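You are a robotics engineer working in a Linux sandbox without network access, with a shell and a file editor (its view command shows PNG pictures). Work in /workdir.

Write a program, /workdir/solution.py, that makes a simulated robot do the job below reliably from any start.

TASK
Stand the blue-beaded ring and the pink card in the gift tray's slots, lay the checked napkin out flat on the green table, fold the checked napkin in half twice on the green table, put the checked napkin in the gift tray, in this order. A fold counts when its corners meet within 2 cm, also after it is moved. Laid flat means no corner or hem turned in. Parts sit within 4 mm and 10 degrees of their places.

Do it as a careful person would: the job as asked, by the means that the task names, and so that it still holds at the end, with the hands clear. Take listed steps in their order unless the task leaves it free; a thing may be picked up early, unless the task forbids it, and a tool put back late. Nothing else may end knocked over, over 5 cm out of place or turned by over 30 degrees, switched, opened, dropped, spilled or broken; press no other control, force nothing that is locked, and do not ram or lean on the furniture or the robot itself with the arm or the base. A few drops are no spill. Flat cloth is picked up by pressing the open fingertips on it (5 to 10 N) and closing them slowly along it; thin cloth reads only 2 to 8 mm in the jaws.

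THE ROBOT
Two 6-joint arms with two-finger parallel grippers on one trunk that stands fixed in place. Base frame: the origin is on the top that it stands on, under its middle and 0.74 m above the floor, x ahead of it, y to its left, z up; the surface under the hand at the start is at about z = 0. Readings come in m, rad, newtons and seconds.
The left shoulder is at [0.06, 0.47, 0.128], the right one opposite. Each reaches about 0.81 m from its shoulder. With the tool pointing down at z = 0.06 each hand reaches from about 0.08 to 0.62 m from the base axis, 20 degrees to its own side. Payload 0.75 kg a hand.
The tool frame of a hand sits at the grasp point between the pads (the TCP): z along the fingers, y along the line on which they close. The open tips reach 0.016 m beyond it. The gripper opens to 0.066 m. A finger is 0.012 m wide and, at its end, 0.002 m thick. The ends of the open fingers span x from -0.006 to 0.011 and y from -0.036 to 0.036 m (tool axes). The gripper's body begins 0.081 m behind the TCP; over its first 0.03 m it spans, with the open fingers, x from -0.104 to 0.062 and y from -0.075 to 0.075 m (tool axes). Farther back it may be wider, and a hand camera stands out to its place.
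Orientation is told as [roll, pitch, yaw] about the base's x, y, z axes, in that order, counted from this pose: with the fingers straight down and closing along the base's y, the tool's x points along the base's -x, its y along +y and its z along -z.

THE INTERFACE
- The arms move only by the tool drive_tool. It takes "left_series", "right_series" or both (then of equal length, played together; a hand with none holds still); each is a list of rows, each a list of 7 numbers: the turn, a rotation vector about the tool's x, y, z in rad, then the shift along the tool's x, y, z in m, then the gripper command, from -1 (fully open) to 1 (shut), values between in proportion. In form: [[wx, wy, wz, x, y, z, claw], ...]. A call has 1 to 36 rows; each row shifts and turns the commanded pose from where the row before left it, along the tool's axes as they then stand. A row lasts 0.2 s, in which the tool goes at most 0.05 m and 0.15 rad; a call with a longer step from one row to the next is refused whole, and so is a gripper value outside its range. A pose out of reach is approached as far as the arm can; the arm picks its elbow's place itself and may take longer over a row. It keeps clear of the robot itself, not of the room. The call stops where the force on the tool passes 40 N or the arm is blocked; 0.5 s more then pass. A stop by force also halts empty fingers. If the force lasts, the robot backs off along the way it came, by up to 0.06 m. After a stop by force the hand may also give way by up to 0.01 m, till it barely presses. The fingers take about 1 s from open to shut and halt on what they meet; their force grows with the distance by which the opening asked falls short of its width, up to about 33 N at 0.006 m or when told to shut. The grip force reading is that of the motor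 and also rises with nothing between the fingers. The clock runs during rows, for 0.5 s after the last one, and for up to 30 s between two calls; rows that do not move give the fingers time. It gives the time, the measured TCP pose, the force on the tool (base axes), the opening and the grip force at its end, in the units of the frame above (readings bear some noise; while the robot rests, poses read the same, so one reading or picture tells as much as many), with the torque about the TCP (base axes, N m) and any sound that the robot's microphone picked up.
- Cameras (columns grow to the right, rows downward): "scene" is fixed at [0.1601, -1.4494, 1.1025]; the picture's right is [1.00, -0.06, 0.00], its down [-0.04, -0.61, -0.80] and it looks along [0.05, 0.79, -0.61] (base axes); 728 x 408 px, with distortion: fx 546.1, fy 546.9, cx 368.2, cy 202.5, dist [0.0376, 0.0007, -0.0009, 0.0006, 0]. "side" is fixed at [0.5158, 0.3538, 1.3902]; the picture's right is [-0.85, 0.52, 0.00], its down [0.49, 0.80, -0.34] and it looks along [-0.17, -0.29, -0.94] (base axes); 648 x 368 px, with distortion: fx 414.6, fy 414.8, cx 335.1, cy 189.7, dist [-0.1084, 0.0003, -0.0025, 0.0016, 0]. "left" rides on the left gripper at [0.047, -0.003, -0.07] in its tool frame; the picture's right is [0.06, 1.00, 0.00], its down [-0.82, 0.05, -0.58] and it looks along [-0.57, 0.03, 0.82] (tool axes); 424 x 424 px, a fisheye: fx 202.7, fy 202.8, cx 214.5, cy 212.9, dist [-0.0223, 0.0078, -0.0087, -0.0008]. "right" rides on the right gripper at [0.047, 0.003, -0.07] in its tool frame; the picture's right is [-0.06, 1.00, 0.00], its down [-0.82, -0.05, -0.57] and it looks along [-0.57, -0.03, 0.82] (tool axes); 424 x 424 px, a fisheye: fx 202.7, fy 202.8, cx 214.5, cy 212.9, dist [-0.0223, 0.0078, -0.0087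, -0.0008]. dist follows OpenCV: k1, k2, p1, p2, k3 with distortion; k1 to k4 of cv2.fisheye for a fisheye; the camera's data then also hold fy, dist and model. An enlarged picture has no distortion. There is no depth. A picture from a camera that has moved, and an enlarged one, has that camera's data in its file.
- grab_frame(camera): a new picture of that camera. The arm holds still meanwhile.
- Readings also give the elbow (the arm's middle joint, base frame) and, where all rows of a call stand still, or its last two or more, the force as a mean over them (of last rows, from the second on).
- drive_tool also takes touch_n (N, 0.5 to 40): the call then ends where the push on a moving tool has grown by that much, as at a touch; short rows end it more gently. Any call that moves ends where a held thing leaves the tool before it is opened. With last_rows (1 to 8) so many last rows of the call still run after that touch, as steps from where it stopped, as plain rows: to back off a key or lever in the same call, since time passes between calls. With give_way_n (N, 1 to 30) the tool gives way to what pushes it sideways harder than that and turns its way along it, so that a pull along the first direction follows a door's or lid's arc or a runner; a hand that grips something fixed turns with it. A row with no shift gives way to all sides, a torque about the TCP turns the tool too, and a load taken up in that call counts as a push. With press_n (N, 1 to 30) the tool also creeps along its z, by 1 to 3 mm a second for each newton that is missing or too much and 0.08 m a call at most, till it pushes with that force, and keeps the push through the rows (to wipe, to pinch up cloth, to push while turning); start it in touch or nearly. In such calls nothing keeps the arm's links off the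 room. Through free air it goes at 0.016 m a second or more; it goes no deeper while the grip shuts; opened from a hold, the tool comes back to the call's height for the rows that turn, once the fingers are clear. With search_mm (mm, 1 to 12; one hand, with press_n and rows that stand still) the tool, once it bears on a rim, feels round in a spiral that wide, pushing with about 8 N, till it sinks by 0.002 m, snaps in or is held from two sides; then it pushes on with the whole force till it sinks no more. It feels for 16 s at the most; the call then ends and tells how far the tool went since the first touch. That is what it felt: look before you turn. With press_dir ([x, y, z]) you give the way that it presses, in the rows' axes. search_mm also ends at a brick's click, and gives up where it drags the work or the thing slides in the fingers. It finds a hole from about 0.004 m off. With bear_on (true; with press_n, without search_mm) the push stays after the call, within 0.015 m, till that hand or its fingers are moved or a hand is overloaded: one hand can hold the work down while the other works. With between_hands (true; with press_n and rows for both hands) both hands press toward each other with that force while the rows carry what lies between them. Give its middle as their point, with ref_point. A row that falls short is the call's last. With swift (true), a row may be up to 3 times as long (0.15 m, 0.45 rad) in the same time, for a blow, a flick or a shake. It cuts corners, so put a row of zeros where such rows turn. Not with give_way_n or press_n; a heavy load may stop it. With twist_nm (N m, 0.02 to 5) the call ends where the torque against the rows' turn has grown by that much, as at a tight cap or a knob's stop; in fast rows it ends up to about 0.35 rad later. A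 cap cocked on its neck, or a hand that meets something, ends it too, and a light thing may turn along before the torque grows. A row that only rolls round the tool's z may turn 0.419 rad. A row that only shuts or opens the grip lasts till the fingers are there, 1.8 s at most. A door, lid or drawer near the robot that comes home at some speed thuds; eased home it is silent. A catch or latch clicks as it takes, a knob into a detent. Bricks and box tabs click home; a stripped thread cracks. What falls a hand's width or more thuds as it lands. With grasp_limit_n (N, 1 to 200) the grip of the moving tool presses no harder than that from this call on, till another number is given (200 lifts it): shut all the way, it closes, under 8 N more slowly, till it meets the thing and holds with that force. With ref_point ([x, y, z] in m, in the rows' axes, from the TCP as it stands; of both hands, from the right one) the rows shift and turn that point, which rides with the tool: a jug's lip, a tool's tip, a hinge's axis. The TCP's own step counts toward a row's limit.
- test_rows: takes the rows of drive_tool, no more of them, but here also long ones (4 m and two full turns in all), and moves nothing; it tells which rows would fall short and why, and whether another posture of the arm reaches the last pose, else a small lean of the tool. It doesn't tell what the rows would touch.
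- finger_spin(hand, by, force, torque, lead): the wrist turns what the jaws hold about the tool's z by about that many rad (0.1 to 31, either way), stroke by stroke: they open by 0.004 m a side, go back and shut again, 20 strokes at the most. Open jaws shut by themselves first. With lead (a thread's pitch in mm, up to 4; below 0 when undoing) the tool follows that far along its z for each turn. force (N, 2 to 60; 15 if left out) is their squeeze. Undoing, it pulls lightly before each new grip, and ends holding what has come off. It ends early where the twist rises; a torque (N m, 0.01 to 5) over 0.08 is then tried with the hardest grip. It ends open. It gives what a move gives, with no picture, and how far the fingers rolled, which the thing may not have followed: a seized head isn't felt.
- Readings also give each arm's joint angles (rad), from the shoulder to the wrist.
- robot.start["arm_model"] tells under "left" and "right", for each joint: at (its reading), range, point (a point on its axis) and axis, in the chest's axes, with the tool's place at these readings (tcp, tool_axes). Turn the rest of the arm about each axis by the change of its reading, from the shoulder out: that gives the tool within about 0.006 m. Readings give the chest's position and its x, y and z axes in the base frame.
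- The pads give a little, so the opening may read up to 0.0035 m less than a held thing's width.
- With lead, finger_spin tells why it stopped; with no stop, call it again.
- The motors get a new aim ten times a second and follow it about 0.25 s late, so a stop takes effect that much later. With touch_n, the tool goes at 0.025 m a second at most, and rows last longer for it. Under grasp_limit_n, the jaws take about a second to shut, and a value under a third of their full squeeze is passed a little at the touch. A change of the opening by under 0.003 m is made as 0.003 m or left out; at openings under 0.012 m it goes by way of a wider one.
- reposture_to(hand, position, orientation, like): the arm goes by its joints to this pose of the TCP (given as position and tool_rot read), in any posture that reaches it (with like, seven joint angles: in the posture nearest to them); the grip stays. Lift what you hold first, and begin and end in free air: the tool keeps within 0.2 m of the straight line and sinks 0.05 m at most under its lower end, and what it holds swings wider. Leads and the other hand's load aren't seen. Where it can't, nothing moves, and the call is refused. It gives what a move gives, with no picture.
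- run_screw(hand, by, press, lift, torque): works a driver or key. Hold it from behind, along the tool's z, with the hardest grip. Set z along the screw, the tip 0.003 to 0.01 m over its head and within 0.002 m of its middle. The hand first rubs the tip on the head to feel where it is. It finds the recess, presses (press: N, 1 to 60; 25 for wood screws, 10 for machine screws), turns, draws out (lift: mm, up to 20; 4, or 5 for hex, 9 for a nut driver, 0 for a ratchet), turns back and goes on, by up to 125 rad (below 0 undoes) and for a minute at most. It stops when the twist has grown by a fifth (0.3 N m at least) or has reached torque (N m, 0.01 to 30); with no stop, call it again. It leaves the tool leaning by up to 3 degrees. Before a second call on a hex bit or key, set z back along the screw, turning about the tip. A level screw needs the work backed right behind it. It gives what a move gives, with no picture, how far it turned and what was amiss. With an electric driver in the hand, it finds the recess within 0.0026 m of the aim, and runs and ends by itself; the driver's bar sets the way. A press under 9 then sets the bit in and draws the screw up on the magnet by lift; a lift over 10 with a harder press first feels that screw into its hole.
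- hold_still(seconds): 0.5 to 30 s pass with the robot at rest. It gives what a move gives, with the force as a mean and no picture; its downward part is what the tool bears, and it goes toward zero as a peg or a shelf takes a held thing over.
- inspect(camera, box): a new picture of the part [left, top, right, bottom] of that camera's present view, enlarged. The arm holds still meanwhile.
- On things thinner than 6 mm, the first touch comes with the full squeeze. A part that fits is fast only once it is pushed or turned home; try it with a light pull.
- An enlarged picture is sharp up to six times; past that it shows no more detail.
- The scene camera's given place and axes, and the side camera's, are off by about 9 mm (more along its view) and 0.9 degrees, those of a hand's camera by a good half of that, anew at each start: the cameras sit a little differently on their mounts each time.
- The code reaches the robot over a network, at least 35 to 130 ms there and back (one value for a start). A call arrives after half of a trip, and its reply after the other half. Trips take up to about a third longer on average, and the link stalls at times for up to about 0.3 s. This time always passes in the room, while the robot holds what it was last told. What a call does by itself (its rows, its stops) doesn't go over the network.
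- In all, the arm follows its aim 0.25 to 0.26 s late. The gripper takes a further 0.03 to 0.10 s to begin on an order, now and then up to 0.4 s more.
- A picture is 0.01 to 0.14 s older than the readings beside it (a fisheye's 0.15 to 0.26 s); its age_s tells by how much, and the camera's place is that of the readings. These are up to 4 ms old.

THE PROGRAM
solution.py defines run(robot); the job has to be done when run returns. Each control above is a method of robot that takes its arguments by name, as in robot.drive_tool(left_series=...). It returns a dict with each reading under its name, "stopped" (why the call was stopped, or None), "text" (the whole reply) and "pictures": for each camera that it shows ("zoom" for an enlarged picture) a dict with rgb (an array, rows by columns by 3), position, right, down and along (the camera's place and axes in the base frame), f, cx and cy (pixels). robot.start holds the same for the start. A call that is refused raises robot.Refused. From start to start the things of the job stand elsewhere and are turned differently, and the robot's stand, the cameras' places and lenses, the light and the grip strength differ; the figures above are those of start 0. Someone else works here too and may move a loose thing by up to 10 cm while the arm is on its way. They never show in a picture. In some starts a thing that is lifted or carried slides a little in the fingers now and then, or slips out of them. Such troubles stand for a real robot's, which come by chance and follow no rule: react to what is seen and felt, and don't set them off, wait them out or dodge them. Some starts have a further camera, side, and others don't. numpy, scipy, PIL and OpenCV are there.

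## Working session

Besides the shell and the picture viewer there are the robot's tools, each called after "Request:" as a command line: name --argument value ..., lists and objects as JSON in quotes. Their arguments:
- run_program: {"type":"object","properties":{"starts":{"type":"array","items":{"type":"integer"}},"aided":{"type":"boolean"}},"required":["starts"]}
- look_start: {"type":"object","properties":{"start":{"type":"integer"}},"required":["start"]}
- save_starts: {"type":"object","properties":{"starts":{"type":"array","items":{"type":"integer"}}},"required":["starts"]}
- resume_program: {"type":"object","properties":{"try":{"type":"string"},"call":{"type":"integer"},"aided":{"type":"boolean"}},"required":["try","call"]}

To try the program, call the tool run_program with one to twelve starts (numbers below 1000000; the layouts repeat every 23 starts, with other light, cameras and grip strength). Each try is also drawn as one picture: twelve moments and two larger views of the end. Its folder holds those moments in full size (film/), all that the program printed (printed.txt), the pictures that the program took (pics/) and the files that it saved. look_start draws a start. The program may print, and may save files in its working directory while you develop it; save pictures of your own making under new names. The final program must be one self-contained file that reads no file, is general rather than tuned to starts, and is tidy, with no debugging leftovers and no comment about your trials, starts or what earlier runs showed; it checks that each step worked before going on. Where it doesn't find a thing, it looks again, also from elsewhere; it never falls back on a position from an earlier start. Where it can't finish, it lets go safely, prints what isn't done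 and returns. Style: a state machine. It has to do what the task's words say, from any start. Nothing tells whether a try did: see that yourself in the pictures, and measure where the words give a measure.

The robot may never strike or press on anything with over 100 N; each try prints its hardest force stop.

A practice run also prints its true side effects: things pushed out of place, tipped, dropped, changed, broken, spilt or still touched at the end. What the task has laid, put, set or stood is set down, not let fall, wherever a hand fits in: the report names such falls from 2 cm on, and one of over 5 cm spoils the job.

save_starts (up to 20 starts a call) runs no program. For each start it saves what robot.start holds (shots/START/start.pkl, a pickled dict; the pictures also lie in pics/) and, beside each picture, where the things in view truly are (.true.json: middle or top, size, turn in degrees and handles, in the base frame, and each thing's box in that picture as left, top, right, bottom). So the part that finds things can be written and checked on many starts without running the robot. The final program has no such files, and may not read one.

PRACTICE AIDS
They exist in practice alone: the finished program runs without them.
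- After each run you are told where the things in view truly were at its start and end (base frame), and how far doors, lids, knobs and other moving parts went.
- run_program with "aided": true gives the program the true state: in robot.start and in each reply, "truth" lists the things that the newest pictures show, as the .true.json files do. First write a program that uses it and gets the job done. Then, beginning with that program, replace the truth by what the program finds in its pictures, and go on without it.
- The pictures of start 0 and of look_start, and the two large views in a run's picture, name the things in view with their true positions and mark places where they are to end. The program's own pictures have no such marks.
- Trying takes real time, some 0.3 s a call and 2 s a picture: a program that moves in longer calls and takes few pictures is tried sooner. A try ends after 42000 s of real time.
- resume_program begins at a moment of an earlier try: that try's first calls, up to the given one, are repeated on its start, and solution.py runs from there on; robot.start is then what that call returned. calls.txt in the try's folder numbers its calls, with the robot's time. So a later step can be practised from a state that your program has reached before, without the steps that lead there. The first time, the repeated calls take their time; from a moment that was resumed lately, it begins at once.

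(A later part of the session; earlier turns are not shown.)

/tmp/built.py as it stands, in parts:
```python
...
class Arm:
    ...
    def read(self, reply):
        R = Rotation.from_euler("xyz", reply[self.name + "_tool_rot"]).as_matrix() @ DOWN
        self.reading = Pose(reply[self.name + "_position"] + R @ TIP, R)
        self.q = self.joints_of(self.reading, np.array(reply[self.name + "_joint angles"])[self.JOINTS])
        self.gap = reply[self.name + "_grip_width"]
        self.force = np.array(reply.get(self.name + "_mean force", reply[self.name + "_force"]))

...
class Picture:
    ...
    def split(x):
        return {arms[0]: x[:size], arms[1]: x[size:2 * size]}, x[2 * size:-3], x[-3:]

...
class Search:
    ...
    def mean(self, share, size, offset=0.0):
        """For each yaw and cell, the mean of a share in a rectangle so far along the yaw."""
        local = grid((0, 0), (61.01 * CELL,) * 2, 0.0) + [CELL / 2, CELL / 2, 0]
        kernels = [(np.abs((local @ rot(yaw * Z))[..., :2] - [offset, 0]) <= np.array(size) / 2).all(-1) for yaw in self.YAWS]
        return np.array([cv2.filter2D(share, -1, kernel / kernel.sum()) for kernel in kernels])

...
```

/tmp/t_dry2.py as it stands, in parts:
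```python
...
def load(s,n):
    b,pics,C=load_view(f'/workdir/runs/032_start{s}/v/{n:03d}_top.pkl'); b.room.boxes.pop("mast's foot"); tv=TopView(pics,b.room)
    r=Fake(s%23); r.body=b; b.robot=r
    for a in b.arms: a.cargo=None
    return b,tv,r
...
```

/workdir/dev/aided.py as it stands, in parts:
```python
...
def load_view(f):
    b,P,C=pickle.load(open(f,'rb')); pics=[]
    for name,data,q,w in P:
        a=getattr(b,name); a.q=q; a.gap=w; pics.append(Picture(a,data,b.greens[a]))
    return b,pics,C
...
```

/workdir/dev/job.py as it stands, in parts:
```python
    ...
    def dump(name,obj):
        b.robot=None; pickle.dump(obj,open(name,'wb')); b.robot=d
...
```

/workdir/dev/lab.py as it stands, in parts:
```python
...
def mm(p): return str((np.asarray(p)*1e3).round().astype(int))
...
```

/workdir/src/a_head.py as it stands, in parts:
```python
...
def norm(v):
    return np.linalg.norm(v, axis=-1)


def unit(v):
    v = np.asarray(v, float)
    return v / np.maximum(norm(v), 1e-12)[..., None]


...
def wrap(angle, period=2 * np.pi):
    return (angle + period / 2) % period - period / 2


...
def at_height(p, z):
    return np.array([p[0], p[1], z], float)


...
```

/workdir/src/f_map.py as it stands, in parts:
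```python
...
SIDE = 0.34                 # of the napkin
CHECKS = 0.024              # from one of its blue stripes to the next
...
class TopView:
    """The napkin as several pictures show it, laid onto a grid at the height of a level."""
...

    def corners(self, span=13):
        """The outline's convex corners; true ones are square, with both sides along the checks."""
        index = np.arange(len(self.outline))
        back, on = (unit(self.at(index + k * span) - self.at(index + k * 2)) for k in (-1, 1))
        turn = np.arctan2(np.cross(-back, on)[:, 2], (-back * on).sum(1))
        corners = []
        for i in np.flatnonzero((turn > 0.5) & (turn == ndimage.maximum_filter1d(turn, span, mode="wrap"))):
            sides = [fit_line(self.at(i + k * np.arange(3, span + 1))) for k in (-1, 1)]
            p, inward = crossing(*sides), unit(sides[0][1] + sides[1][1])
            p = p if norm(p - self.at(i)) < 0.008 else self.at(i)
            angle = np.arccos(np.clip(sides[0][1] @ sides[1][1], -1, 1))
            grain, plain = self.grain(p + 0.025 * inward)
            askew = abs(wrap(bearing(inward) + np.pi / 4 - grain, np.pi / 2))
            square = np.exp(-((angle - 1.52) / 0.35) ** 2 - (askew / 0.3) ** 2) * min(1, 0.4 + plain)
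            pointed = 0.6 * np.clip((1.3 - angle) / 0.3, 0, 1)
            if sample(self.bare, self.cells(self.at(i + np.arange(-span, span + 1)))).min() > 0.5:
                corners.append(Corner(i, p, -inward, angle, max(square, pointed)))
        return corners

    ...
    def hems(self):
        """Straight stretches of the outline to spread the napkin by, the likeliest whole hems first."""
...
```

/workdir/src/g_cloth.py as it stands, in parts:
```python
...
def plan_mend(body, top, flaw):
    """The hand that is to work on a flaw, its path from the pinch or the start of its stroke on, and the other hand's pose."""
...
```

```bash
cd /workdir; cat /tmp/t_mend.py; cat src/e_body.py; cat dev/build.py
```

```text
import sys; sys.path[:0]=['/workdir/dev','/workdir/src']
from lab import *
from fake import Fake
for f in sys.argv[1:]:
    r,s,c=f.split('/'); b,pics,C=load_view(f'/workdir/runs/{r}_start{s}/v/{c}_top.pkl'); b.room.boxes.pop("mast's foot",None); top=TopView(pics,b.room)
    R=Fake(int(s)%23); R.body=b; b.robot=R
    for x in top.flaws()[:4]:
        t=time.time(); p=plan_mend(b,top,x); t=time.time()-t; t0=R.t; s='%s %.0f%s@%d,%d'%(f,x.size*1e3,'T'*int(x.tucked),*(x.p[:2]*1e3))
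        if p:
            overview(b,top.middle); t0=R.t
            try: mend(b,x,*p); print(s,p[0].name,mm(p[1][0].p),mm(p[1][-1].p),mm(p[2].p),'cpu %.1f t %.0f'%(t,R.t-t0))
            except Trouble as e: print(s,'TROUBLE',e)
        else: print(s,'NONE cpu %.1f'%t)
from d_calib import *

# ---------------------------------------------------------------------------- motion

ROW_SHIFT, ROW_TURN, ROWS = 0.038, 0.125, 36    # longest row that is planned, and rows in a call
CEILING = 0.075                                 # hands that travel keep above this
ARM_BASE = np.array([0.1, 0.08])                # radius and height of the room that an arm's base takes
MAST_FOOT = np.array([0.052, 0.1])              # and the foot of the robot's mast
NEAR_MISS = re.compile(r"\(row (\d+):[^)]*short by 0\.0(0[0-3]\d*)? m and 0\.0([0-6]\d*)? rad")     # a row that is passed over

Box = namedtuple("Box", "centre yaw size top")
Choice = namedtuple("Choice", "cost pose q")


def box_distance(box, points):
    local = (points - at_height(box.centre, 0)) @ rot(box.yaw * Z)
    return outside(np.abs(local) - [box.size[0] / 2, box.size[1] / 2, box.top])


class Room:
    """What the arms have to keep clear of. Walls may rise from the table's far and left edges."""

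    def __init__(self, shoulders):
        self.shoulders = shoulders
        self.table = np.array([0.0, 0.72, 0.57, 0.07, 0.6])
        self.frames, self.homes = {}, {}    # of the loose things: where they are, and where they were first grasped
        self.boxes = {"mast": Box(-0.02 * X, 0.0, (0.09, 0.045), 1.0)}

    def distance(self, points, skip=()):
        """How far points are from the walls and the things on the table."""
        gaps = [self.table[1 + k] - 0.005 - points @ heading(self.table[0] + k * np.pi / 2) for k in (0, 1)]
        gaps += [drum_distance(shoulder, ARM_BASE, points) for shoulder in self.shoulders]
        gaps += [drum_distance(0.0, MAST_FOOT, points)]
        return np.min(gaps + [box_distance(box, points) for name, box in self.boxes.items() if name not in skip], axis=0)

    def on_table(self, points):
        """How far points are inside the table's edges."""
        return np.min([self.table[1 + k] - points @ heading(self.table[0] + k * np.pi / 2) for k in range(4)], axis=0)

    def gaps(self, balls, skip=()):
        """Least gap of an arm's balls to the room, and to the table, which its fingers may touch."""
        centres, radii = balls
        above = outside(np.stack([-self.on_table(centres), centres[:, 2]], -1))
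        return (self.distance(centres, skip) - radii).min(), (above - radii)[:Arm.SOLID].min()

    def clearance(self, balls, skip=()):
        return min(self.gaps(balls, skip))


def gap_between(balls, others):
    return (norm(balls[0][:, None] - others[0]) - balls[1][:, None] - others[1]).min()


class Body:
    """Moves both arms by poses that the hands truly are to have, and takes pictures."""

    def __init__(self, robot):
        self.robot = robot
        self.left, self.right = self.arms = [Arm(robot.start, name) for name in ("left", "right")]
        self.room = Room([arm.shoulder for arm in self.arms])
        self.greens = {}

    def other(self, arm):
        return self.right if arm is self.left else self.left

    def note(self, reply):
        for arm in self.arms:
            arm.read(reply)
        return reply

    def synchronise(self, arm):
        """Make the arm's commanded pose known, by sending it to where it is."""
        p, R = arm.reading
        turn = Rotation.from_matrix(R @ DOWN).as_euler("xyz")
        arm.take_reading_as_command()
        self.note(self.robot.reposture_to(hand=arm.name, position=(p - R @ TIP).tolist(),
                                          orientation=turn.tolist(), like=np.insert(arm.q, 2, 0.0).tolist()))

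    def gaps(self, postures, skip=()):
        """Gap between the arms at these joint angles, and of each to the room, the table and the ceiling."""
        balls = {arm: arm.balls(postures.get(arm, arm.goal)) for arm in self.arms}
        return np.array([[1.0 if "arms" in skip else gap_between(*balls.values()) - 0.01, *self.room.gaps(balls[arm], skip),
                          (balls[arm][0][:, 2] - balls[arm][1]).min() - CEILING] for arm in postures])

    def clearance(self, postures, skip=()):
        return self.gaps(postures, skip)[:, :3].min()

    def ranked(self, arm, poses, costs=None, skip=()):
        """Those poses that the arm has reach and room for, with their cost and joint angles, easiest first."""
        choices = []
        for pose, cost in zip(poses, np.zeros(len(poses)) if costs is None else costs):
            q = arm.solve(pose)
            room = -1 if q is None else self.room.clearance(arm.balls(q), skip=skip)
            if room > 0.003:
                cost += (np.exp(-room / 0.015) + np.exp(-arm.margin(q) / 0.15) + 0.5 * (1 + pose.R[2, 2])
                         + 0.05 * norm(q - arm.goal) + 0.03 * q[5] ** 2)
                choices.append(Choice(cost, pose, q))
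        return sorted(choices, key=lambda choice: choice.cost)

    def play(self, tracks, free=True, **options):
        """Run tracks, each a list of joint angles and openings; a short one waits at its end."""
        series, marks, length = {arm: [] for arm in tracks}, [], max(len(track) for track in tracks.values())
        for i in range(length):
            steps = {arm: (arm.command, *arm.order(*track[min(i, len(track) - 1)])) for arm, track in tracks.items()}
            parts = max(rows_between(old, new, 0.047, 0.145) for old, new, _ in steps.values())
            marks += [i] * parts
            for arm, (old, new, claw) in steps.items():
                poses = [blend(old, new, k / parts) for k in range(parts + 1)]
                series[arm] += [drive_row(a, b, claw) for a, b in zip(poses, poses[1:])]
        for first in range(0, len(marks), ROWS):
            reply = self.note(self.robot.drive_tool(
                **{arm.name + "_series": rows[first:first + ROWS] for arm, rows in series.items()}, **options))
            if reply["stopped"] or "approached as far as" in reply["text"]:
                for arm in tracks:
                    arm.berth += 0.005 * ("the robot's body" in reply["text"])
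                    self.synchronise(arm)
                near_miss = not reply["stopped"] and NEAR_MISS.search(reply["text"])
                if near_miss:
                    done = marks[first + int(near_miss[1]) - 1] + 1
                    rest = {arm: track[done:] or track[-1:] for arm, track in tracks.items()}
                    return self.play(rest, free, **options) if done < length else None
                for arm in tracks:
                    arm.push = np.zeros(3)
                why = reply["stopped"] or "a row fell short"
                raise Lost(why) if "left the tool" in why else Stopped(why)
        for arm in tracks if free else ():
            arm.learn()

    def plan(self, paths, starts, step=ROW_SHIFT, skip=()):
        """Joint angles, row by row, that take the hands in straight lines through equally long lists of poses."""
        corners = {arm: [arm.pose_at(starts[arm])] + list(path) for arm, path in paths.items()}
        least = min(0.0, self.clearance(starts, skip=skip) - 0.002)
        rows = [starts]
        for k in range(min(map(len, paths.values()))):
            count = max(rows_between(*corner[k:k + 2], step, ROW_TURN) for corner in corners.values())
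            for t in np.arange(1, count + 1) / count:
                poses = {arm: blend(*corner[k:k + 2], t) for arm, corner in corners.items()}
                rows.append({arm: arm.solve(pose, rows[-1][arm]) for arm, pose in poses.items()})
                if any(q is None for q in rows[-1].values()) or self.clearance(rows[-1], skip=skip) < least:
                    raise NoWay(f"no way through {[pose.p.round(2).tolist() for pose in poses.values()]}")
        return {arm: [row[arm] for row in rows[1:]] for arm in paths}

    def run(self, plans, widths=None, rest=0, **options):
        self.play({arm: [(q, (widths or {}).get(arm, arm.width)) for q in plan + plan[-1:] * rest]
                   for arm, plan in plans.items()}, **options)

    def follow(self, paths, step=ROW_SHIFT, skip=(), **options):
        self.run(self.plan(paths, {arm: arm.goal for arm in paths}, step, skip), **options)

    def move(self, poses, **options):
        self.follow({arm: [pose] for arm, pose in poses.items()}, **options)

    def swing(self, stops):
        """Joint angles, row by row, that pass through these postures with each joint at an even pace."""
        rows = []
        for a, b in zip(stops, stops[1:]):
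            ways = [[arm.pose_at(q) for q in np.linspace(a[arm], b[arm], 7)] for arm in a]
            pace = max(max(norm(v.p - u.p) / ROW_SHIFT, norm(rotvec(v.R @ u.R.T)) / ROW_TURN)
                       for way in ways for u, v in zip(way, way[1:]))
            count = max(1, int(np.ceil(6 * pace)))
            rows += [{arm: a[arm] + (b[arm] - a[arm]) * (i + 1) / count for arm in a} for i in range(count)]
        return rows

    def detours(self, starts, ends):
        """Lists of postures to pass through, the simplest first."""
        def raised(postures, by, apart):
            found = {arm: arm.solve(arm.upright(pose.p + by * Z + apart * arm.side * Y, yaw_of(pose.R)), q)
                     for arm, q in postures.items() for pose in [arm.pose_at(q)]}
            return {arm: postures[arm] if q is None else q for arm, q in found.items()}

        yield []
        lifts = [(raised(starts, *way), raised(ends, *way)) for way in ((0.06, 0), (0.06, 0.1), (0.15, 0))]
        for first, last in lifts:
            yield from ([first], [last], [first, last])
            for arm in starts if len(starts) > 1 else ():
                yield [first, {**first, arm: last[arm]}, last]
        aside = {arm: np.r_[arm.parked[:5], (starts[arm][5] + ends[arm][5]) / 2] for arm in starts}
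        for (first, _), (_, last) in itertools.product(lifts[1:], repeat=2):
            for arm in starts:
                yield [first, {**first, arm: aside[arm]}, {**last, arm: aside[arm]}, last]
            yield [first, aside, last]
        rng = np.random.default_rng(0)
        for _ in range(60):
            via = {arm: (first[arm] + last[arm]) / 2 + rng.normal(0, 0.35, 6) * [1, 1, 1, 0.5, 1, 1] for arm in starts}
            if all(arm.margin(q) > 0 for arm, q in via.items()):
                yield from ([via], [first, via, last])

    def travel(self, postures, widths=None, rest=1, skip=()):
        """Take the arms to these joint angles by a way that is well clear of everything."""
        starts = {arm: arm.goal for arm in postures}
        at_start, at_end = (self.gaps(stop, skip) - 0.003 for stop in (starts, postures))
        for vias in self.detours(starts, postures):
            rows = self.swing([starts, *vias, postures])
            if all((self.gaps(row, skip) > np.minimum(at_start + 0.003 * i, at_end + 0.003 * (len(rows) - 1 - i))
                    .clip(None, [0.012, 0.015, 0.02, 0.02])).all() for i, row in enumerate(rows)):
                return self.run({arm: [row[arm] for row in rows] for arm in postures}, widths, rest)
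        raise NoWay("no free way for the arms")

    def alone(self, arm, q):
        """Postures for this arm at q, with the other one out of the way."""
        return {arm: q, self.other(arm): self.other(arm).parked}

    def settle(self, poses, tolerance=0.001, tries=3, skip=()):
        """Move in free air, and correct till the fingertips are within a tolerance."""
        for _ in range(tries):
            poses = {arm: pose for arm, pose in poses.items() if norm(arm.pose.p - pose.p) > tolerance}
            if poses:
                self.move(poses, rest=1, skip=skip)

    def bear_down(self, arms, force):
        """From just above, lower the fingertips till they sink no more, and press with this force."""
        for arm in arms:
            arm.push = -force * Z
        for _ in range(10):
            heights = {arm: arm.pose.p[2] for arm in arms}
            self.play({arm: [(arm.goal, arm.width)] * 2 for arm in arms}, free=False)
            arms = [arm for arm in arms if heights[arm] - arm.pose.p[2] > 0.0008]
            if not arms:
                return
            for arm in arms:
                sunk = shifted(arm.chain(arm.goal)[0], (arm.pose.p[2] - heights[arm]) * Z)
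                arm.goal = arm.invert(sunk, arm.goal)[0]
        raise Trouble("the fingertips found nothing to bear on")

    def grip(self, widths, pace=None, **options):
        """Set the openings; with a pace, by about so much in each row."""
        count = 1 if pace is None else max(1, int(max(abs(w - arm.width) for arm, w in widths.items()) / pace))
        self.play({arm: [(arm.goal + 0.0003 * ((count - 1 - i) % 2), arm.width + (w - arm.width) * (i + 1) / count)
                         for i in range(count)] for arm, w in widths.items()}, free=False, **options)

    def look(self, arm):
        data = self.robot.grab_frame(camera=arm.name)["pictures"][arm.name]
        return Picture(arm, data, self.greens.get(arm))

    def zoom(self, arm, point, radius):
        """An enlarged picture of a ball around a point."""
        view = View(self.robot.start["pictures"][arm.name], arm.camera_at(arm.q))
        half = view.focal[0] * min(np.arctan2(radius, norm(point - view.p)), 0.64)
        box = np.clip(view.project(point) + [[-half], [half]], 0, 2 * view.centre.min())
        data = self.robot.inspect(camera=arm.name, box=[int(v) for v in box.ravel()])["pictures"]["zoom"]
        return Picture(arm, data, self.greens.get(arm))


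# Tips' x, y (toward the arm's own side) and z, the tool's yaw (inward) and lean, and the lean's bearing.
SURVEY = {"left": [(0.38, 0.33, 0.24, 0.3, 0.0, 0.3), (0.33, 0.34, 0.18, -0.9, 0.0, 0.0),
                   (0.36, 0.25, 0.16, 0.9, -0.3, 0.9), (0.30, 0.22, 0.20, 2.3, -0.1, 0.9),
                   (0.24, 0.12, 0.17, 2.6, 0.2, 2.0), (0.33, 0.00, 0.20, 1.5, 0.35, 1.2),
                   (0.42, -0.08, 0.15, 1.3, 0.75, 1.0), (0.27, -0.12, 0.16, 1.0, 0.7, 1.2)],
          "right": [(0.36, 0.16, 0.22, 0.9, 0.3, 0.9), (0.27, 0.14, 0.17, 2.4, 0.0, 0.9),
                    (0.26, 0.36, 0.24, 0.0, -0.2, 0.5), (0.38, 0.30, 0.14, -0.7, 0.0, 0.0),
                    (0.31, 0.32, 0.17, 0.9, -0.35, 0.6), (0.45, 0.36, 0.19, 0.1, -0.1, 0.3),
                    (0.33, 0.42, 0.20, -1.4, 0.2, -0.8), (0.42, 0.42, 0.13, 2.0, 0.3, 1.5)]}


def survey(body, higher):
    """Pictures of the table from a round of postures, raised by so much."""
    pictures = []
    for stop in zip(*(SURVEY[arm.name] for arm in body.arms)):
        postures = {}
        for arm, (x, y, z, yaw, lean, toward) in zip(body.arms, stop):
            postures[arm] = arm.solve(Pose(np.array([x, arm.side * y, z + higher]),
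                                           attitude(-arm.side * yaw, lean, -arm.side * toward)))
        body.travel(postures, widths=dict.fromkeys(body.arms, OPEN))
        pictures += [body.look(arm) for arm in body.arms]
    return pictures
"""concatenate src into a single file"""
import re,sys
order='a_head b_arm c_picture d_calib e_body f_things f_map g_cloth h_parts i_job'.split()
out=[]
for name in order:
    lines=open(f'/workdir/src/{name}.py').read().split('\n'); skip=None; kept=[]
    for l in lines:
        ind=len(l)-len(l.lstrip())
        if skip is not None:
            if l.strip()=='' or ind>skip: continue
            skip=None
        if re.match(r'from [a-z]_\w+ import \*',l) or l.strip().startswith('LOG('): continue
        if l.rstrip().endswith('# dev'):
            if l.strip().startswith('def '): skip=ind
            continue
        kept.append(l.rstrip())
    out.append('\n'.join(kept).strip('\n'))
text='\n\n\n'.join(out)+'\n'
text=re.sub(r'\n{4,}','\n\n\n',text)
assert 'LOG' not in text and '# dev' not in text
compile(text,'solution.py','exec')
import ast,collections
tree=ast.parse(text); names=collections.Counter()
for n in tree.body:
    if isinstance(n,(ast.FunctionDef,ast.ClassDef)): names[n.name]+=1
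    elif isinstance(n,ast.Assign):
        for t in n.targets:
            for x in ast.walk(t):
                if isinstance(x,ast.Name): names[x.id]+=1
assert max(names.values())==1,[k for k,v in names.items() if v>1]
used=collections.Counter(x.id if isinstance(x,ast.Name) else x.attr for x in ast.walk(tree) if isinstance(x,(ast.Name,ast.Attribute)) and isinstance(x.ctx,ast.Load))
meths=[m.name for n in tree.body if isinstance(n,ast.ClassDef) for m in n.body if isinstance(m,ast.FunctionDef) and not m.name.startswith('__')]
print('unused:',[k for k in list(names)+meths if not used[k] and '"%s"'%k not in text and k!='run'])
assert 'V.get' not in text and 'V[' not in text
open(sys.argv[1] if len(sys.argv)>1 else '/workdir/solution.py','w').write(text)
print(len(text.split('\n')),'lines')
```

```bash
cd /workdir; cat dev/aided.py; cat dev/sum.py; cat dev/flaws.py
```

```text
from harness import *
from e_body import *
def room_from_truth(b,d):
    for k in ('blue-beaded ring','pink card','ring block','card stand','gift tray'):
        t=d.truth.get(k)
        if t: b.room.boxes[k]=Box(np.array(t['centre']),np.radians(t['yaw']),t['size'][:2],t['foot_top_z'][1])
def boot(robot):
    d=begin(robot); b=d.body=Body(d)
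    fake=type(robot).__name__=='Fake'
    if fake: robot.body=b; sys.stdout=sys.__stdout__
    for a in b.arms: b.synchronise(a)
    pics=survey(b)
    if fake:
        t=d.truth['green table_top']['top']; table=np.array([0,0.745,t[1]+0.62,0.08,0.62-t[1]]); tray=np.r_[d.truth['gift tray']['centre'][:2],0]; m=0
    else:
        tray=guess_tray(pics); table,tray,m=calibrate(b.arms,pics,tray)
    for a in b.arms: b.greens[a]=np.median([p.green for p in pics if p.arm is a],0)
    b.room.table=table; room_from_truth(b,d)
    print(table,tray,m)
    return d,b,pics,tray
def nap(d,tag=''):
    t=d.truth['checked napkin']; print(tag,'t',d.t,'call',d.n,'real',round(time.time()-d.t0),t.get('own_corners'),t.get('lies_open'),t.get('top_z'))
    return np.array(t['own_corners']),np.array(t['centre'])
from g_cloth import *
def draw(tv,truth=None,marks=(),crop=0.27):
    im=np.clip(tv.rgb*[140,160,125],0,255).astype(np.uint8)[...,::-1]; im=cv2.resize(im,None,fx=2,fy=2)
    u=lambda p: tuple(int(round(v)) for v in tv.cells(p)*2+0.5)
    if tv.area:
        o=tv.outline
        for p in o[::2]: cv2.circle(im,u(p),0,(0,255,255),-1)
        for c in tv.corners():
            col=(0,0,255) if c.true>0.45 else (0,0,0); cv2.line(im,u(c.p),u(c.p+0.02*c.outward),col,2)
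            cv2.putText(im,str(int(np.degrees(c.angle))),u(c.p+0.025*c.outward),0,0.4,col,1)
        for k,h in enumerate(tv.hems()[:3]):
            col=[(0,128,255),(0,200,0),(200,200,0)][k]
            for g in h.grips: cv2.line(im,u(g.p-BITE/2*heading(g.across)),u(g.p+BITE/2*heading(g.across)),col,2 if k==0 else 1)
            cv2.putText(im,'%.2f'%h.merit,u((h.grips[0].p+h.grips[1].p)/2),0,0.55,(0,0,0),2); cv2.line(im,u(h.grips[0].p),u(h.grips[1].p),col,1)
        mid=u((o.min(0)+o.max(0))/2)
    else: mid=(im.shape[1]//2,im.shape[0]//2)
    for i,p in enumerate([] if truth is None else truth): cv2.circle(im,u(p),5,(255,0,255),1); cv2.putText(im,str(i),u(p),0,0.45,(255,0,255),1)
    for p in marks: cv2.drawMarker(im,u(p),(0,140,255),0,12,2)
    h=int(crop*1000); return cv2.getRectSubPix(im,(2*h,2*h),mid)[::-1,::-1].copy() if 0 else cv2.getRectSubPix(im,(2*h,2*h),mid)

def logged(d,b,tag,pics,marks=(),**k):
    tv=TopView(pics,b.room,**k); C,c=nap(d,tag) if 'own_corners' in d.truth['checked napkin'] else (None,None)
    os.makedirs('v',exist_ok=True); cv2.imwrite(f'v/{d.n:03d}_{tag}_top.png',draw(tv,C,marks))
    b.robot=None; pickle.dump((b,[(p.arm.name,p.data,p.q,p.width) for p in pics],C),open(f'v/{d.n:03d}_{tag}.pkl','wb')); b.robot=d
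    return tv
def load_view(f):
    b,P,C=pickle.load(open(f,'rb')); pics=[]
    for name,data,q,w in P:
        a=getattr(b,name); a.q=q; a.gap=w; pics.append(Picture(a,data,b.greens[a]))
    return b,pics,C
def guarded(go):
    def run(robot):
        try: go(robot)
        except Exception:
            import traceback; e=sys.exc_info(); print('FAIL',repr(e[1])[:200],'<'.join(f'{f.name}:{f.lineno}' for f in traceback.extract_tb(e[2])[:0:-1]))
    return run
def startno():
    import re; m=re.search(r'start(\d+)',os.getcwd()); return int(m.group(1)) if m else 0

def shots(d,b,tray):
    """close pictures of ring, card and slots"""
    L,R=b.arms; out=[]
    ring,card=(d.truth[k] for k in('blue-beaded ring','pink card'))
    navy=at_height(tray,0.035)+0.1225*heading(tray[2])+0.0575*heading(tray[2]+np.pi/2); pink=navy-0.115*heading(tray[2]+np.pi/2)
    for t,turn,slot,ryaw in((ring,0,navy,0),(ring,np.pi/2,navy,1.5),(card,np.pi/2,pink,0),(card,0,pink,1.5)):
        p=at_height(t['centre'],0.125); yaw=np.radians(t['yaw'])+turn
        cl=b.ranked(L,[L.upright(p,yaw+h) for h in(0,np.pi)]); cr=b.ranked(R,[R.upright(slot+0.06*Z,ryaw)])
        if not cl: continue
        b.travel({L:cl[0].q,R:cr[0].q})
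        for a,q,r in((L,np.array(t['centre']),0.07),(R,slot,0.065)):
            z=b.zoom(a,q,r); out.append((a.name,t['name'],z.data,z.q,z.width)); keep(d,'shot',z)
    b.robot=None; pickle.dump((b,out,d.truth,tray),open('shots.pkl','wb')); b.robot=d

def fitpic(p,frame=None,size=300):
    im=p.data['rgb'].copy(); e,m=refine.last
    for u,k in zip(e.pixels,m): cv2.circle(im,tuple(np.round(u).astype(int).tolist()),2,(0,255,0) if abs(k)<0.0007 else (255,0,0),-1)
    return im
def told(f,g=None):
    if g is not None: f=compose(inverse(g),f)
    return '%s %s'%((f.p*1e3).round(1),np.degrees(rotvec(f.R)).round(1))
import sys,re,glob
for f in sorted(glob.glob('/workdir/runs/%s_start*/out.txt'%sys.argv[1]),key=lambda f:int(re.search(r'start(\d+)',f).group(1))):
    s=re.search(r'start(\d+)',f).group(1)
    if sys.argv[2:] and s not in sys.argv[2:]: continue
    out=[]; last=None; rep=0
    for l in open(f):
        l=l.strip(); m=None
        if l.startswith('variant'): out.append(l[8:])
        elif m:=re.match(r'(\d+) NAP area (\S+) dev (\d+) sides \[(.*?)\] folds (.*?) \| open (\S+) top (\d+)(?: (pairs \d+ \d+|worst \d+))?.*cuts \[(.*?)\]',l):
            o=float(m[6]); sd=sorted(map(int,m[4].split()))
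            out.append('\n   %s:%d%%'%(m[1],o*100)+(' d%s s%d-%d t%s c%d'%(m[3],sd[0],sd[-1],m[7],max(map(int,m[9].split()))) if o>0.85 or m[8] else '')+(' '+m[8] if m[8] else '')+('' if m[5] in('(None, None)','None') else ' F'+m[5].replace(' ','')))
        elif m:=re.match(r'\d+ hem (\S+)',l): out.append('H'+m[1])
        elif re.match(r'\d+ FLIP',l): out.append('FLIP')
        elif re.match(r'\d+ trail',l): out.append('T')
        elif m:=re.match(r'\d+ t\d+ == (turn_out_corner|first_fold|place_napkin|second_fold|stow_napkin)',l): out.append({'turn_out_corner':'TUG','first_fold':'FOLD1','place_napkin':'slide','second_fold':'FOLD2','stow_napkin':'STOW'}[m[1]])
        elif m:=re.match(r'\d+ span 0\.(\d+) -> 0\.(\d+)',l): out.append(m[1]+'>'+m[2])
        elif re.match(r'[a-z_ ]+: ',l) or l.startswith(('FAIL','RIGID','Not done','All done')):
            l=l.replace('; the commanded pose is now the measured one','')[:70]
            if l!=last: out.append('['+l+']')
            last=l
    print('##',s,' '.join(out).replace(' \n   ',' | '))
import sys,glob,re; sys.path[:0]=['/workdir/dev','/workdir/src']
from lab import *
from multiprocessing import Pool
def one(f):
    try:
        b,P,C=pickle.load(open(f,'rb'))
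        if C is None or np.sort(norm(C[:,None]-C),1)[:,1].min()<0.2: return
        b,pics,C=load_view(f); b.room.boxes.pop("mast's foot",None); top=TopView(pics,b.room); F=top.flaws(); q=top.quad()
        name=re.sub(r'.*runs/(\d+)_start(\d+)/v/(\d+).*',r'\1/\2/\3',f); out=open(f.split('/v/')[0]+'/out.txt').read()
        m=re.search(r'\n %d NAP.*open (\S+) top (\d+)'%int(name.split('/')[2]),out)
        im=draw(top,C,crop=0.23); mid=(top.outline.min(0)+top.outline.max(0))/2; u=lambda p:tuple(((p-mid)[1::-1]*1000+230).astype(int).tolist())
        for k,x in enumerate(F[:4]):
            if x.size>0.003: cv2.arrowedLine(im,u(x.p-0.04*x.outward),u(x.p+x.size*x.outward),(0,0,255) if x.tucked else (255,0,0),3 if k==0 else 1)
        cv2.putText(im,name,(130,230),0,0.8,(0,0,0),2); os.makedirs('/tmp/fl',exist_ok=True); cv2.imwrite('/tmp/fl/'+name.replace('/','_')+'.png',im)
        return '%-11s open %s top %2s gate %4s area %.3f hem %.2f '%(name,*(m.groups() if m else '??'),folds_of(q),top.area,top.hemmed)+' '.join('%.0f%s'%(x.size*1e3,'T'*int(x.tucked)) for x in F[:5])
    except Exception as e: return f+repr(e)
if __name__=='__main__':
    fs=sorted(sum((glob.glob(f'/workdir/runs/{r}*/v/*_top.pkl') for r in sys.argv[1:]),[]))
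    with Pool(2) as p:
        for r in p.map(one,fs):
            if r: print(r)
```

```bash
cd /workdir; cat > /tmp/t_mend2.py <<'E'
import sys; sys.path[:0]=['/workdir/dev','/workdir/src']
from lab import *
r,s,c=sys.argv[1].split('/'); b,pics,C=load_view(f'/workdir/runs/{r}_start{s}/v/{c}_top.pkl'); b.room.boxes.pop("mast's foot",None); top=TopView(pics,b.room)
print({k:(mm(v.centre),v.size,v.top) for k,v in b.room.boxes.items()})
base=top.origin.copy(); o0=top.outline.copy(); m0=top.middle.copy(); print(mm(m0))
for dx,dy in eval(sys.argv[2]):
    sh=np.array([dx,dy,0])-at_height(m0,0); top.origin=base+sh; top.outline=o0+sh; top.middle=m0+sh; row=[]
    for mark in itertools.product((-1,-0.7,0,0.7,1),repeat=2):
        way=np.trunc(mark)
        if not way.any(): continue
        p=top.outline[norm(top.outline-top.middle-0.17*np.r_[mark,0]).argmin()]
        res=''
        for t in (True,False):
            pl=plan_mend(b,top,Flaw(0.015,p,unit(np.r_[way,0]),t)); res+=pl[0].name[0] if pl else '-'
        row.append('%s:%s'%(mark,res))
    print((dx,dy),' '.join(row).replace(', ',','))
E
python /tmp/t_mend2.py 095/98/123 "[(0.35,0),(0.35,0.025),(0.35,0.045)]"
```

```text
{'mast': ('[-20   0   0]', (0.09, 0.045), 1.0), 'bed': ('[ 305 -331    0]', (0.24, 0.24), 0.005), 'slots': ('[ 452 -331    0]', (0.055, 0.25), 0.031), 'near rim': ('[ 182 -331    0]', (0.005, 0.25), 0.031), 'left rim': ('[ 330 -208    0]', (0.3, 0.005), 0.031), 'right rim': ('[ 330 -453    0]', (0.3, 0.005), 0.031), 'ring': ('[128 294   0]', (0.088, 0.058), np.float64(0.076)), 'stand': ('[240 424   0]', (0.099, 0.031), np.float64(0.068)), 'block': ('[210 276   0]', (0.099, 0.037), np.float64(0.03))}
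[349  -6   2]
(0.35, 0) (-1,-1):rr (-1,-0.7):rr (-1,0):ll (-1,0.7):ll (-1,1):ll (-0.7,-1):-- (-0.7,1):ll (0,-1):-- (0,1):ll (0.7,-1):-- (0.7,1):ll (1,-1):rr (1,-0.7):rr (1,0):-r (1,0.7):ll (1,1):ll
(0.35, 0.025) (-1,-1):rr (-1,-0.7):rr (-1,0):ll (-1,0.7):rr (-1,1):ll (-0.7,-1):rr (-0.7,1):-- (0,-1):rr (0,1):ll (0.7,-1):-r (0.7,1):ll (1,-1):rr (1,-0.7):rr (1,0):ll (1,0.7):ll (1,1):ll
(0.35, 0.045) (-1,-1):rr (-1,-0.7):rr (-1,0):ll (-1,0.7):rr (-1,1):ll (-0.7,-1):rr (-0.7,1):ll (0,-1):rr (0,1):ll (0.7,-1):-r (0.7,1):ll (1,-1):rr (1,-0.7):rr (1,0):ll (1,0.7):ll (1,1):ll
```

```bash
cd /workdir; grep -c "" /dev/null; grep -H "NAP.*\(pairs\|worst\)" runs/0[6-9]*/out.txt | sed 's/runs\///; s/\/out.txt//; s/area [0-9.]* //; s/| open [0-9.]* //' | awk '{print}' | cut -c1-190 | tail -70; grep -n "def in_sight" -A14 src/*.py
```

```text
0
087_start61: 337 NAP dev 2 sides [178 177 173 182] folds 2 top 25 worst 18 [384  53   6] [374  47   5] [383  56   3] [391  44   2] cuts [ 4  4  2 11]
087_start61: 359 NAP dev 16 sides [169 172 189 153] folds None top 25 pairs 7 37 [ 399 -247    9] [ 419 -278    6] [ 400 -225   14] [ 399 -219   10] cuts [ 3  3 21  2]
088_start61: 323 NAP dev 1 sides [177 175 175 178] folds 2 top 17 worst 14 [ 540 -108    8] [ 553 -114    6] [ 542 -111    5] [ 553 -112    3] cuts [6 3 5 3]
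088_start61: 334 NAP dev 3 sides [178 178 173 173] folds 2 top 18 worst 16 [384  99   9] [392 110   6] [388  99   6] [390 112   3] cuts [2 4 3 4]
088_start61: 364 NAP dev 6 sides [175 168 172 167] folds None top 25 worst 27 [ 391 -231   14] [ 389 -226   11] [ 393 -253   10] [ 394 -251    8] cuts [3 9 1 6]
089_start61: 323 NAP dev 1 sides [176 176 177 174] folds 2 top 18 worst 15 [ 550 -115   18] [ 553 -112    8] [ 552 -115    6] [ 552 -113    3] cuts [6 3 7 3]
089_start61: 334 NAP dev 2 sides [174 176 175 176] folds 2 top 19 worst 16 [387 109  19] [385 113   9] [388 112   6] [386 112   3] cuts [3 3 4 7]
089_start61: 351 NAP dev 2 sides [174 170 178 177] folds 2 top 18 worst 15 [390 121  18] [388 125   8] [390 124   6] [389 124   3] cuts [4 3 4 6]
089_start61: 380 NAP dev 2 sides [166 165 169 172] folds 2 top 21 worst 6 [ 393 -246   14] [ 393 -242   13] [ 393 -245   11] [ 392 -242    9] cuts [6 7 3 3]
090_start70: 281 NAP dev 3 sides [349 172 343 175] folds (1, 1) top 17 pairs 4 14 [ 399 -169    1] [ 385 -171    1] [395 168   1] [391 170   1] cuts [5 1 5 6]
090_start70: 293 NAP dev 3 sides [169 329 171 353] folds (None, 1) top 16 pairs 5 12 [ 237 -173    4] [ 233 -162    1] [ 558 -121    1] [ 559 -116    1] cuts [3 2 2 4]
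090_start70: 312 NAP dev 6 sides [167 345 176 324] folds (None, 1) top 22 pairs 4 6 [ 210 -143    1] [ 212 -137    1] [ 546 -120    1] [ 549 -118    1] cuts [ 7 11  8 11]
090_start70: 372 NAP dev 8 sides [319 161 246 170] folds (None, None) top 35 pairs 35 41 [ 347 -140    1] [ 381 -147    1] [349 124   1] [351  83   1] cuts [14 11  7 19]
090_start70: 541 NAP dev 3 sides [350 174 347 174] folds (1, None) top 18 pairs 5 20 [ 397 -173    2] [ 393 -175    1] [397 160  18] [390 168   1] cuts [3 3 7 7]
090_start70: 553 NAP dev 3 sides [171 339 168 349] folds (1, None) top 18 pairs 2 20 [ 232 -168    1] [ 232 -170    1] [ 553 -123   18] [ 560 -115    1] cuts [5 4 6 0]
090_start71: 479 NAP dev 2 sides [352 173 349 174] folds (1, None) top 15 pairs 11 31 [ 389 -169    1] [ 362 -154    1] [379 176   1] [386 168   1] cuts [3 7 4 8]
090_start71: 490 NAP dev 3 sides [173 346 168 352] folds (1, None) top 16 pairs 11 30 [ 225 -162    1] [ 237 -134    1] [563 -87   1] [556 -95   1] cuts [5 4 8 1]
090_start71: 515 NAP dev 9 sides [160 350 178 334] folds (None, None) top 27 pairs 11 32 [ 224 -159    1] [ 237 -130    1] [563 -86   1] [557 -95   1] cuts [8 7 9 4]
090_start72: 409 NAP dev 2 sides [349 176 348 175] folds (1, 1) top 15 pairs 6 11 [ 385 -173    2] [ 380 -170    1] [385 167  11] [378 168   2] cuts [4 1 6 4]
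090_start72: 421 NAP dev 2 sides [170 344 175 351] folds (1, 1) top 14 pairs 5 11 [ 217 -164    2] [ 217 -159    1] [ 547 -121   11] [ 548 -115    2] cuts [3 3 6 3]
090_start72: 448 NAP dev 3 sides [176 178 180 176] folds (2, None) top 22 worst 28 [ 555 -123    9] [ 529 -128    9] [ 553 -118    7] [ 550 -112    1] cuts [5 5 4 7]
090_start72: 459 NAP dev 2 sides [177 176 179 175] folds (2, None) top 22 worst 28 [397  81   9] [397 108   8] [391 107   7] [385 105   1] cuts [5 4 3 4]
090_start72: 488 NAP dev 5 sides [161 163 171 177] folds (2, None) top 31 worst 21 [ 391 -229   12] [ 395 -247   12] [ 386 -230   10] [ 381 -232    6] cuts [ 4 15  1  5]
090_start73: 278 NAP dev 2 sides [175 346 175 348] folds (1, 1) top 12 pairs 2 5 [ 358 -181    1] [ 360 -181    1] [389 158   1] [386 162   1] cuts [3 5 5 4]
090_start73: 289 NAP dev 3 sides [173 346 174 352] folds (1, 1) top 11 pairs 1 6 [ 213 -154    1] [ 214 -155    1] [ 548 -122    1] [ 552 -118    1] cuts [5 3 6 4]
090_start73: 315 NAP dev 2 sides [175 172 182 176] folds (2, 2) top 18 worst 11 [ 552 -126    6] [ 557 -126    6] [ 552 -119    1] [ 554 -117    1] cuts [ 5  4  3 15]
090_start73: 326 NAP dev 2 sides [169 175 173 179] folds (2, 2) top 17 worst 11 [394  53   6] [394  59   6] [387  54   1] [385  57   1] cuts [12  2  2  3]
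090_start73: 355 NAP dev 3 sides [168 164 166 177] folds (2, 2) top 25 worst 13 [ 400 -285   12] [ 401 -292   11] [ 393 -286    7] [ 392 -284    6] cuts [8 7 4 4]
090_start73: 371 NAP dev 37 sides [307 164 357  99] folds (None, None) top 47 pairs 4 39 [ 592 -286    4] [ 596 -287    3] [390 -92   1] [ 361 -118    1] cuts [19 29 48  7]
090_start74: 394 NAP dev 3 sides [344 175 351 175] folds (1, 1) top 16 pairs 7 11 [ 394 -164    1] [ 387 -162    1] [358 184   1] [366 176   1] cuts [ 2  1  5 11]
090_start74: 406 NAP dev 3 sides [170 342 168 348] folds (1, 1) top 15 pairs 6 11 [ 219 -160    3] [ 223 -156    1] [ 556 -105    1] [ 549 -113    1] cuts [ 2  4 10  1]
090_start74: 433 NAP dev 2 sides [173 175 161 174] folds (2, None) top 41 worst 32 [ 536 -118   22] [ 560 -110    2] [ 557 -105    1] [ 555 -115    1] cuts [7 6 7 1]
090_start74: 444 NAP dev 2 sides [172 179 172 175] folds (2, None) top 42 worst 30 [389  92  20] [389 116   4] [380 114   1] [390 111   1] cuts [5 7 5 4]
090_start74: 474 NAP dev 5 sides [168 162 173 177] folds (2, None) top 27 worst 31 [ 402 -263   18] [ 400 -236    9] [ 387 -239    6] [ 394 -237    6] cuts [3 2 4 7]
090_start75: 400 NAP dev 2 sides [175 350 176 344] folds (1, None) top 14 pairs 7 28 [ 372 -156    1] [ 394 -174    1] [387 173   3] [391 168   1] cuts [ 1  4 10  3]
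090_start75: 411 NAP dev 3 sides [174 349 171 348] folds (1, None) top 13 pairs 5 28 [ 230 -135    1] [ 212 -156    1] [ 555 -116    3] [ 552 -120    1] cuts [ 3  4 10  1]
090_start75: 437 NAP dev 8 sides [176 173 172 174] folds (None, None) top 27 worst 43 [ 527 -126   27] [550 -98   3] [ 556 -116    1] [ 557 -122    1] cuts [10  7  7  9]
090_start75: 452 NAP dev 5 sides [181 205 171 168] folds (None, None) top 20 pairs 6 48 [ 490 -164   17] [ 528 -137    4] [ 545 -134    2] [ 544 -140    1] cuts [ 3 36  1 10]
090_start75: 485 NAP dev 14 sides [357 158 268 121] folds (None, None) top 41 pairs 38 41 [ 521 -171   10] [ 481 -176    1] [399 114   3] [437 119   1] cuts [12 60  3  9]
090_start78: 234 NAP dev 2 sides [175 344 173 340] folds (1, 1) top 16 pairs 7 7 [ 383 -179    1] [ 389 -176    1] [394 166   2] [387 167   1] cuts [1 6 5 3]
090_start78: 246 NAP dev 7 sides [163 348 165 342] folds (None, 1) top 16 pairs 5 7 [ 225 -160    1] [ 227 -165    1] [560 -79   2] [558 -72   1] cuts [1 5 7 2]
090_start78: 310 NAP dev 14 sides [361 168 308 155] folds (None, None) top 33 pairs 32 48 [ 326 -139    1] [ 281 -156    1] [298 169   1] [302 137   1] cuts [ 2 34 19 10]
090_start78: 532 NAP dev 2 sides [342 174 342 176] folds (1, None) top 15 pairs 3 29 [ 391 -159    1] [ 365 -147    1] [354 179   6] [353 182   5] cuts [3 2 5 6]
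090_start78: 544 NAP dev 2 sides [164 346 173 350] folds (1, None) top 14 pairs 3 26 [ 219 -162    1] [ 232 -139    1] [ 554 -118    5] [ 557 -117    5] cuts [3 3 7 6]
090_start78: 567 NAP dev 3 sides [165 337 174 345] folds (1, None) top 13 pairs 2 26 [ 230 -176    1] [ 243 -154    1] [ 556 -115    5] [ 558 -115    5] cuts [2 3 5 6]
090_start78: 586 NAP dev 8 sides [161 338 176 340] folds (None, None) top 25 pairs 2 25 [ 241 -193    1] [ 252 -170    1] [ 560 -111    5] [ 562 -111    5] cuts [10  4  5 10]
090_start80: 400 NAP dev 2 sides [346 173 344 177] folds (1, 1) top 18 pairs 5 15 [ 396 -168    1] [ 391 -169    1] [391 166  18] [389 174   5] cuts [ 6  2  6 10]
090_start80: 411 NAP dev 4 sides [165 346 168 350] folds (1, 1) top 18 pairs 2 17 [ 224 -161    1] [ 223 -159    1] [ 552 -120   18] [ 561 -116    4] cuts [1 5 8 2]
090_start80: 430 NAP dev 6 sides [163 345 171 338] folds (None, 1) top 27 pairs 2 16 [ 232 -177    1] [ 232 -175    1] [ 555 -117   18] [ 562 -114    4] cuts [6 9 6 3]
090_start80: 567 NAP dev 2 sides [346 175 346 175] folds (1, 1) top 15 pairs 3 7 [ 402 -172    3] [ 396 -169    2] [390 172   1] [393 173   1] cuts [3 3 2 7]
090_start80: 578 NAP dev 3 sides [168 349 168 350] folds (1, 1) top 14 pairs 2 6 [ 217 -158    3] [ 219 -153    1] [ 557 -120    1] [ 558 -122    1] cuts [1 2 7 1]
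090_start80: 597 NAP dev 5 sides [167 345 170 338] folds (1, 1) top 27 pairs 1 7 [ 226 -175    3] [ 228 -169    1] [ 556 -116    1] [ 557 -117    1] cuts [7 5 7 2]
090_start80: 615 NAP dev 7 sides [167 348 171 331] folds (None, 1) top 26 pairs 1 7 [ 230 -189    3] [ 232 -182    2] [ 559 -112    1] [ 560 -113    1] cuts [15  6  7  2]
091_start61: 307 NAP dev 3 sides [176 343 176 345] folds (1, 1) top 9 pairs 4 6 [ 219 -159    1] [ 215 -155    1] [514   2   7] [514   5   4] cuts [4 3 5 4]
091_start61: 318 NAP dev 1000 sides [208 465 208 465] folds (None, 1) top 9 pairs 4 6 [ -88 -260    1] [ -91 -255    1] [ 239 -183    6] [ 240 -180    3] cuts [1000 1000 1000 1000]
091_start61: 324 NAP dev 1000 sides [208 463 208 463] folds (None, 1) top 9 pairs 4 6 [ -88 -260    1] [ -91 -255    1] [ 239 -183    6] [ 240 -180    3] cuts [1000 1000 1000 1000]
092_start61: 307 NAP dev 2 sides [177 342 177 342] folds (1, 1) top 9 pairs 4 5 [ 218 -157    1] [ 214 -154    1] [514   0   7] [514   3   4] cuts [4 4 5 3]
092_start61: 318 NAP dev 18 sides [186 334 175 286] folds (None, 1) top 9 pairs 4 7 [ -97 -260   -2] [ -99 -255   -6] [ 231 -186    6] [ 232 -183    3] cuts [4 7 5 3]
092_start61: 339 NAP dev 3 sides [175 171 179 190] folds (None, None) top 25 worst 24 [ 232 -187    4] [ 251 -172    2] [ 233 -184    2] [ 251 -176    1] cuts [ 4  5 12 28]
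093_start61: 307 NAP dev 2 sides [177 345 177 345] folds (1, 1) top 9 pairs 4 6 [ 217 -159    1] [ 213 -155    1] [514  -1   6] [515   2   4] cuts [5 4 5 3]
093_start61: 318 NAP dev 20 sides [188 345 175 294] folds (None, 1) top 8 pairs 4 5 [ -90 -260    1] [ -92 -256    1] [ 240 -186    6] [ 242 -183    3] cuts [5 9 4 3]
093_start61: 333 NAP dev 2 sides [178 174 177 175] folds (2, None) top 22 worst 23 [ 240 -171    9] [ 241 -186    6] [ 240 -163    5] [ 242 -184    3] cuts [4 3 4 4]
094_start61: 307 NAP dev 2 sides [176 343 176 345] folds (1, 1) top 9 pairs 4 6 [ 218 -158    1] [ 214 -154    1] [514   1   7] [514   4   4] cuts [4 4 4 3]
094_start61: 318 NAP dev 19 sides [187 341 176 291] folds (None, 1) top 8 pairs 5 6 [ -90 -261    1] [ -93 -256    1] [ 237 -184    6] [ 239 -181    3] cuts [4 7 4 3]
094_start61: 351 NAP dev 9 sides [184 193 179 213] folds (None, None) top 18 worst 55 [ 233 -171    8] [ 284 -187    6] [ 234 -174    5] [ 286 -185    3] cuts [13  1  3  6]
095_start84: 124 NAP dev 3 sides [349 172 348 175] folds (1, 1) top 16 pairs 4 7 [ 379 -175    1] [ 382 -178    1] [388 166   3] [382 170   1] cuts [2 9 4 7]
095_start84: 135 NAP dev 4 sides [172 342 169 349] folds (1, 1) top 16 pairs 4 7 [ 225 -157    1] [ 223 -160    1] [519   5   3] [520  12   1] cuts [10  2  6  1]
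095_start84: 146 NAP dev 12 sides [185 335 166 294] folds (None, 1) top 14 pairs 3 7 [ -94 -248   -2] [ -96 -250   -2] [ 240 -190    3] [ 244 -184    1] cuts [3 5 6 2]
095_start84: 164 NAP dev 5 sides [178 174 173 175] folds (2, None) top 20 worst 25 [ 228 -200   12] [ 233 -200    6] [ 241 -190    2] [ 244 -184    1] cuts [4 5 5 1]
095_start94: 192 NAP dev 8 sides [347 179 353 164] folds (None, None) top 30 pairs 10 24 [ 398 -149    2] [ 388 -146    1] [346 185  16] [331 196   1] cuts [ 7  6  3 15]
src/f_things.py:18:def in_sight(picture, points):
src/f_things.py-19-    """Which points lie in a picture and are hidden neither by its hand's fingers nor by its body."""
src/f_things.py-20-    hand, camera = picture.arm.pose_at(picture.q), picture.view_from_tool().p
src/f_things.py-21-    rays = unit((points - hand.p) @ hand.R - camera)
src/f_things.py-22-    free = picture.shows(picture.view().project(points)) & (rays[..., 2] > 0.35)
src/f_things.py-23-    for mirror in (np.array([1, 1, 1]), np.array([1, -1, 1])):
src/f_things.py-24-        front, outer, back, inner = ((np.array(p) + Y * picture.width / 2) * mirror - camera for p in (
src/f_things.py-25-            [0.005, 0.001, 0.001], [0.018, 0.02, -0.041], [-0.005, 0.0, 0.0], [-0.02, 0.003, -0.046]))
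src/f_things.py-26-        sides = unit([np.cross(outer, front), np.cross(front, back), np.cross(back, inner)]) * mirror[1]
src/f_things.py-27-        free &= (rays @ sides.T).max(-1) > 0.025
src/f_things.py-28-    return free
src/f_things.py-29-
src/f_things.py-30-
src/f_things.py-31-def sight_weight(picture, points):
src/f_things.py-32-    """How well a picture shows each point of a level grid."""
```

```bash
cd /workdir; python - <<'E'
import re
p='src/f_map.py'; s=open(p).read()
s=s.replace('''    def corners(self, span=13):''','''    def tip(self, near, ways):
        """The top layer's corner near a point, to judge by the stripes inside it, and the ways out over its two hems."""
        inside = (near - self.cloth) @ ways.T
        inside = np.abs(inside - 0.07).max(1) < 0.05
        places, pattern = self.cloth[inside] - near, self.pattern[self.mask][inside]
        axes = np.array([ways @ rot(turn * Z).T for turn in np.arange(-0.2, 0.2, 0.004)])
        stripes = np.exp(-2j * np.pi * axes @ places.T / CHECKS) @ pattern
        best = np.abs(stripes).sum(1).argmax()
        beyond = wrap((SIDE + CHECKS) / 2 - np.angle(stripes[best]) / (2 * np.pi) * CHECKS, CHECKS)
        self.plain = np.abs(stripes[best]) / max(np.abs(pattern).sum(), 1e-9), (pattern != 0).mean()  # dev
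        return near + beyond @ axes[best], axes[best]

    def corners(self, span=13):''')
open(p,'w').write(s)
E
cat > /tmp/t_tip.py <<'E'
import sys,glob,re; sys.path[:0]=['/workdir/dev','/workdir/src']
from lab import *
from multiprocessing import Pool
def one(f):
    b,P,C=pickle.load(open(f,'rb'))
    if C is None: return
    D=np.sort(norm(C[:,None]-C),1)
    if D[:,1].max()>0.05: return
    name=re.sub(r'.*runs/(\d+)_start(\d+)/v/(\d+).*',r'\1/\2/\3',f); c='/tmp/tv/'+name.replace('/','_')+'.pkl'
    b,pics,C=load_view(f); b.room.boxes.pop("mast's foot",None)
    try: top=TopView(pics,b.room)
    except Exception: return
    keep=top.mask; r=np.argwhere(keep); top.rgb=top.rgb.astype(np.float16); top.share=None
    pickle.dump((top,C),open(c,'wb'))
os.makedirs('/tmp/tv',exist_ok=True)
fs=sorted(sum((glob.glob(f'/workdir/runs/{r}*/v/*_top.pkl') for r in sys.argv[1:]),[]))
with Pool(2) as p: p.map(one,fs)
E
time python /tmp/t_tip.py 087 088 089 090 093 094 095; ls /tmp/tv | wc -l; du -sh /tmp/tv
```

```text
65
820M	/tmp/tv
real	1m31.850s
user	2m52.582s
sys	0m4.353s
```

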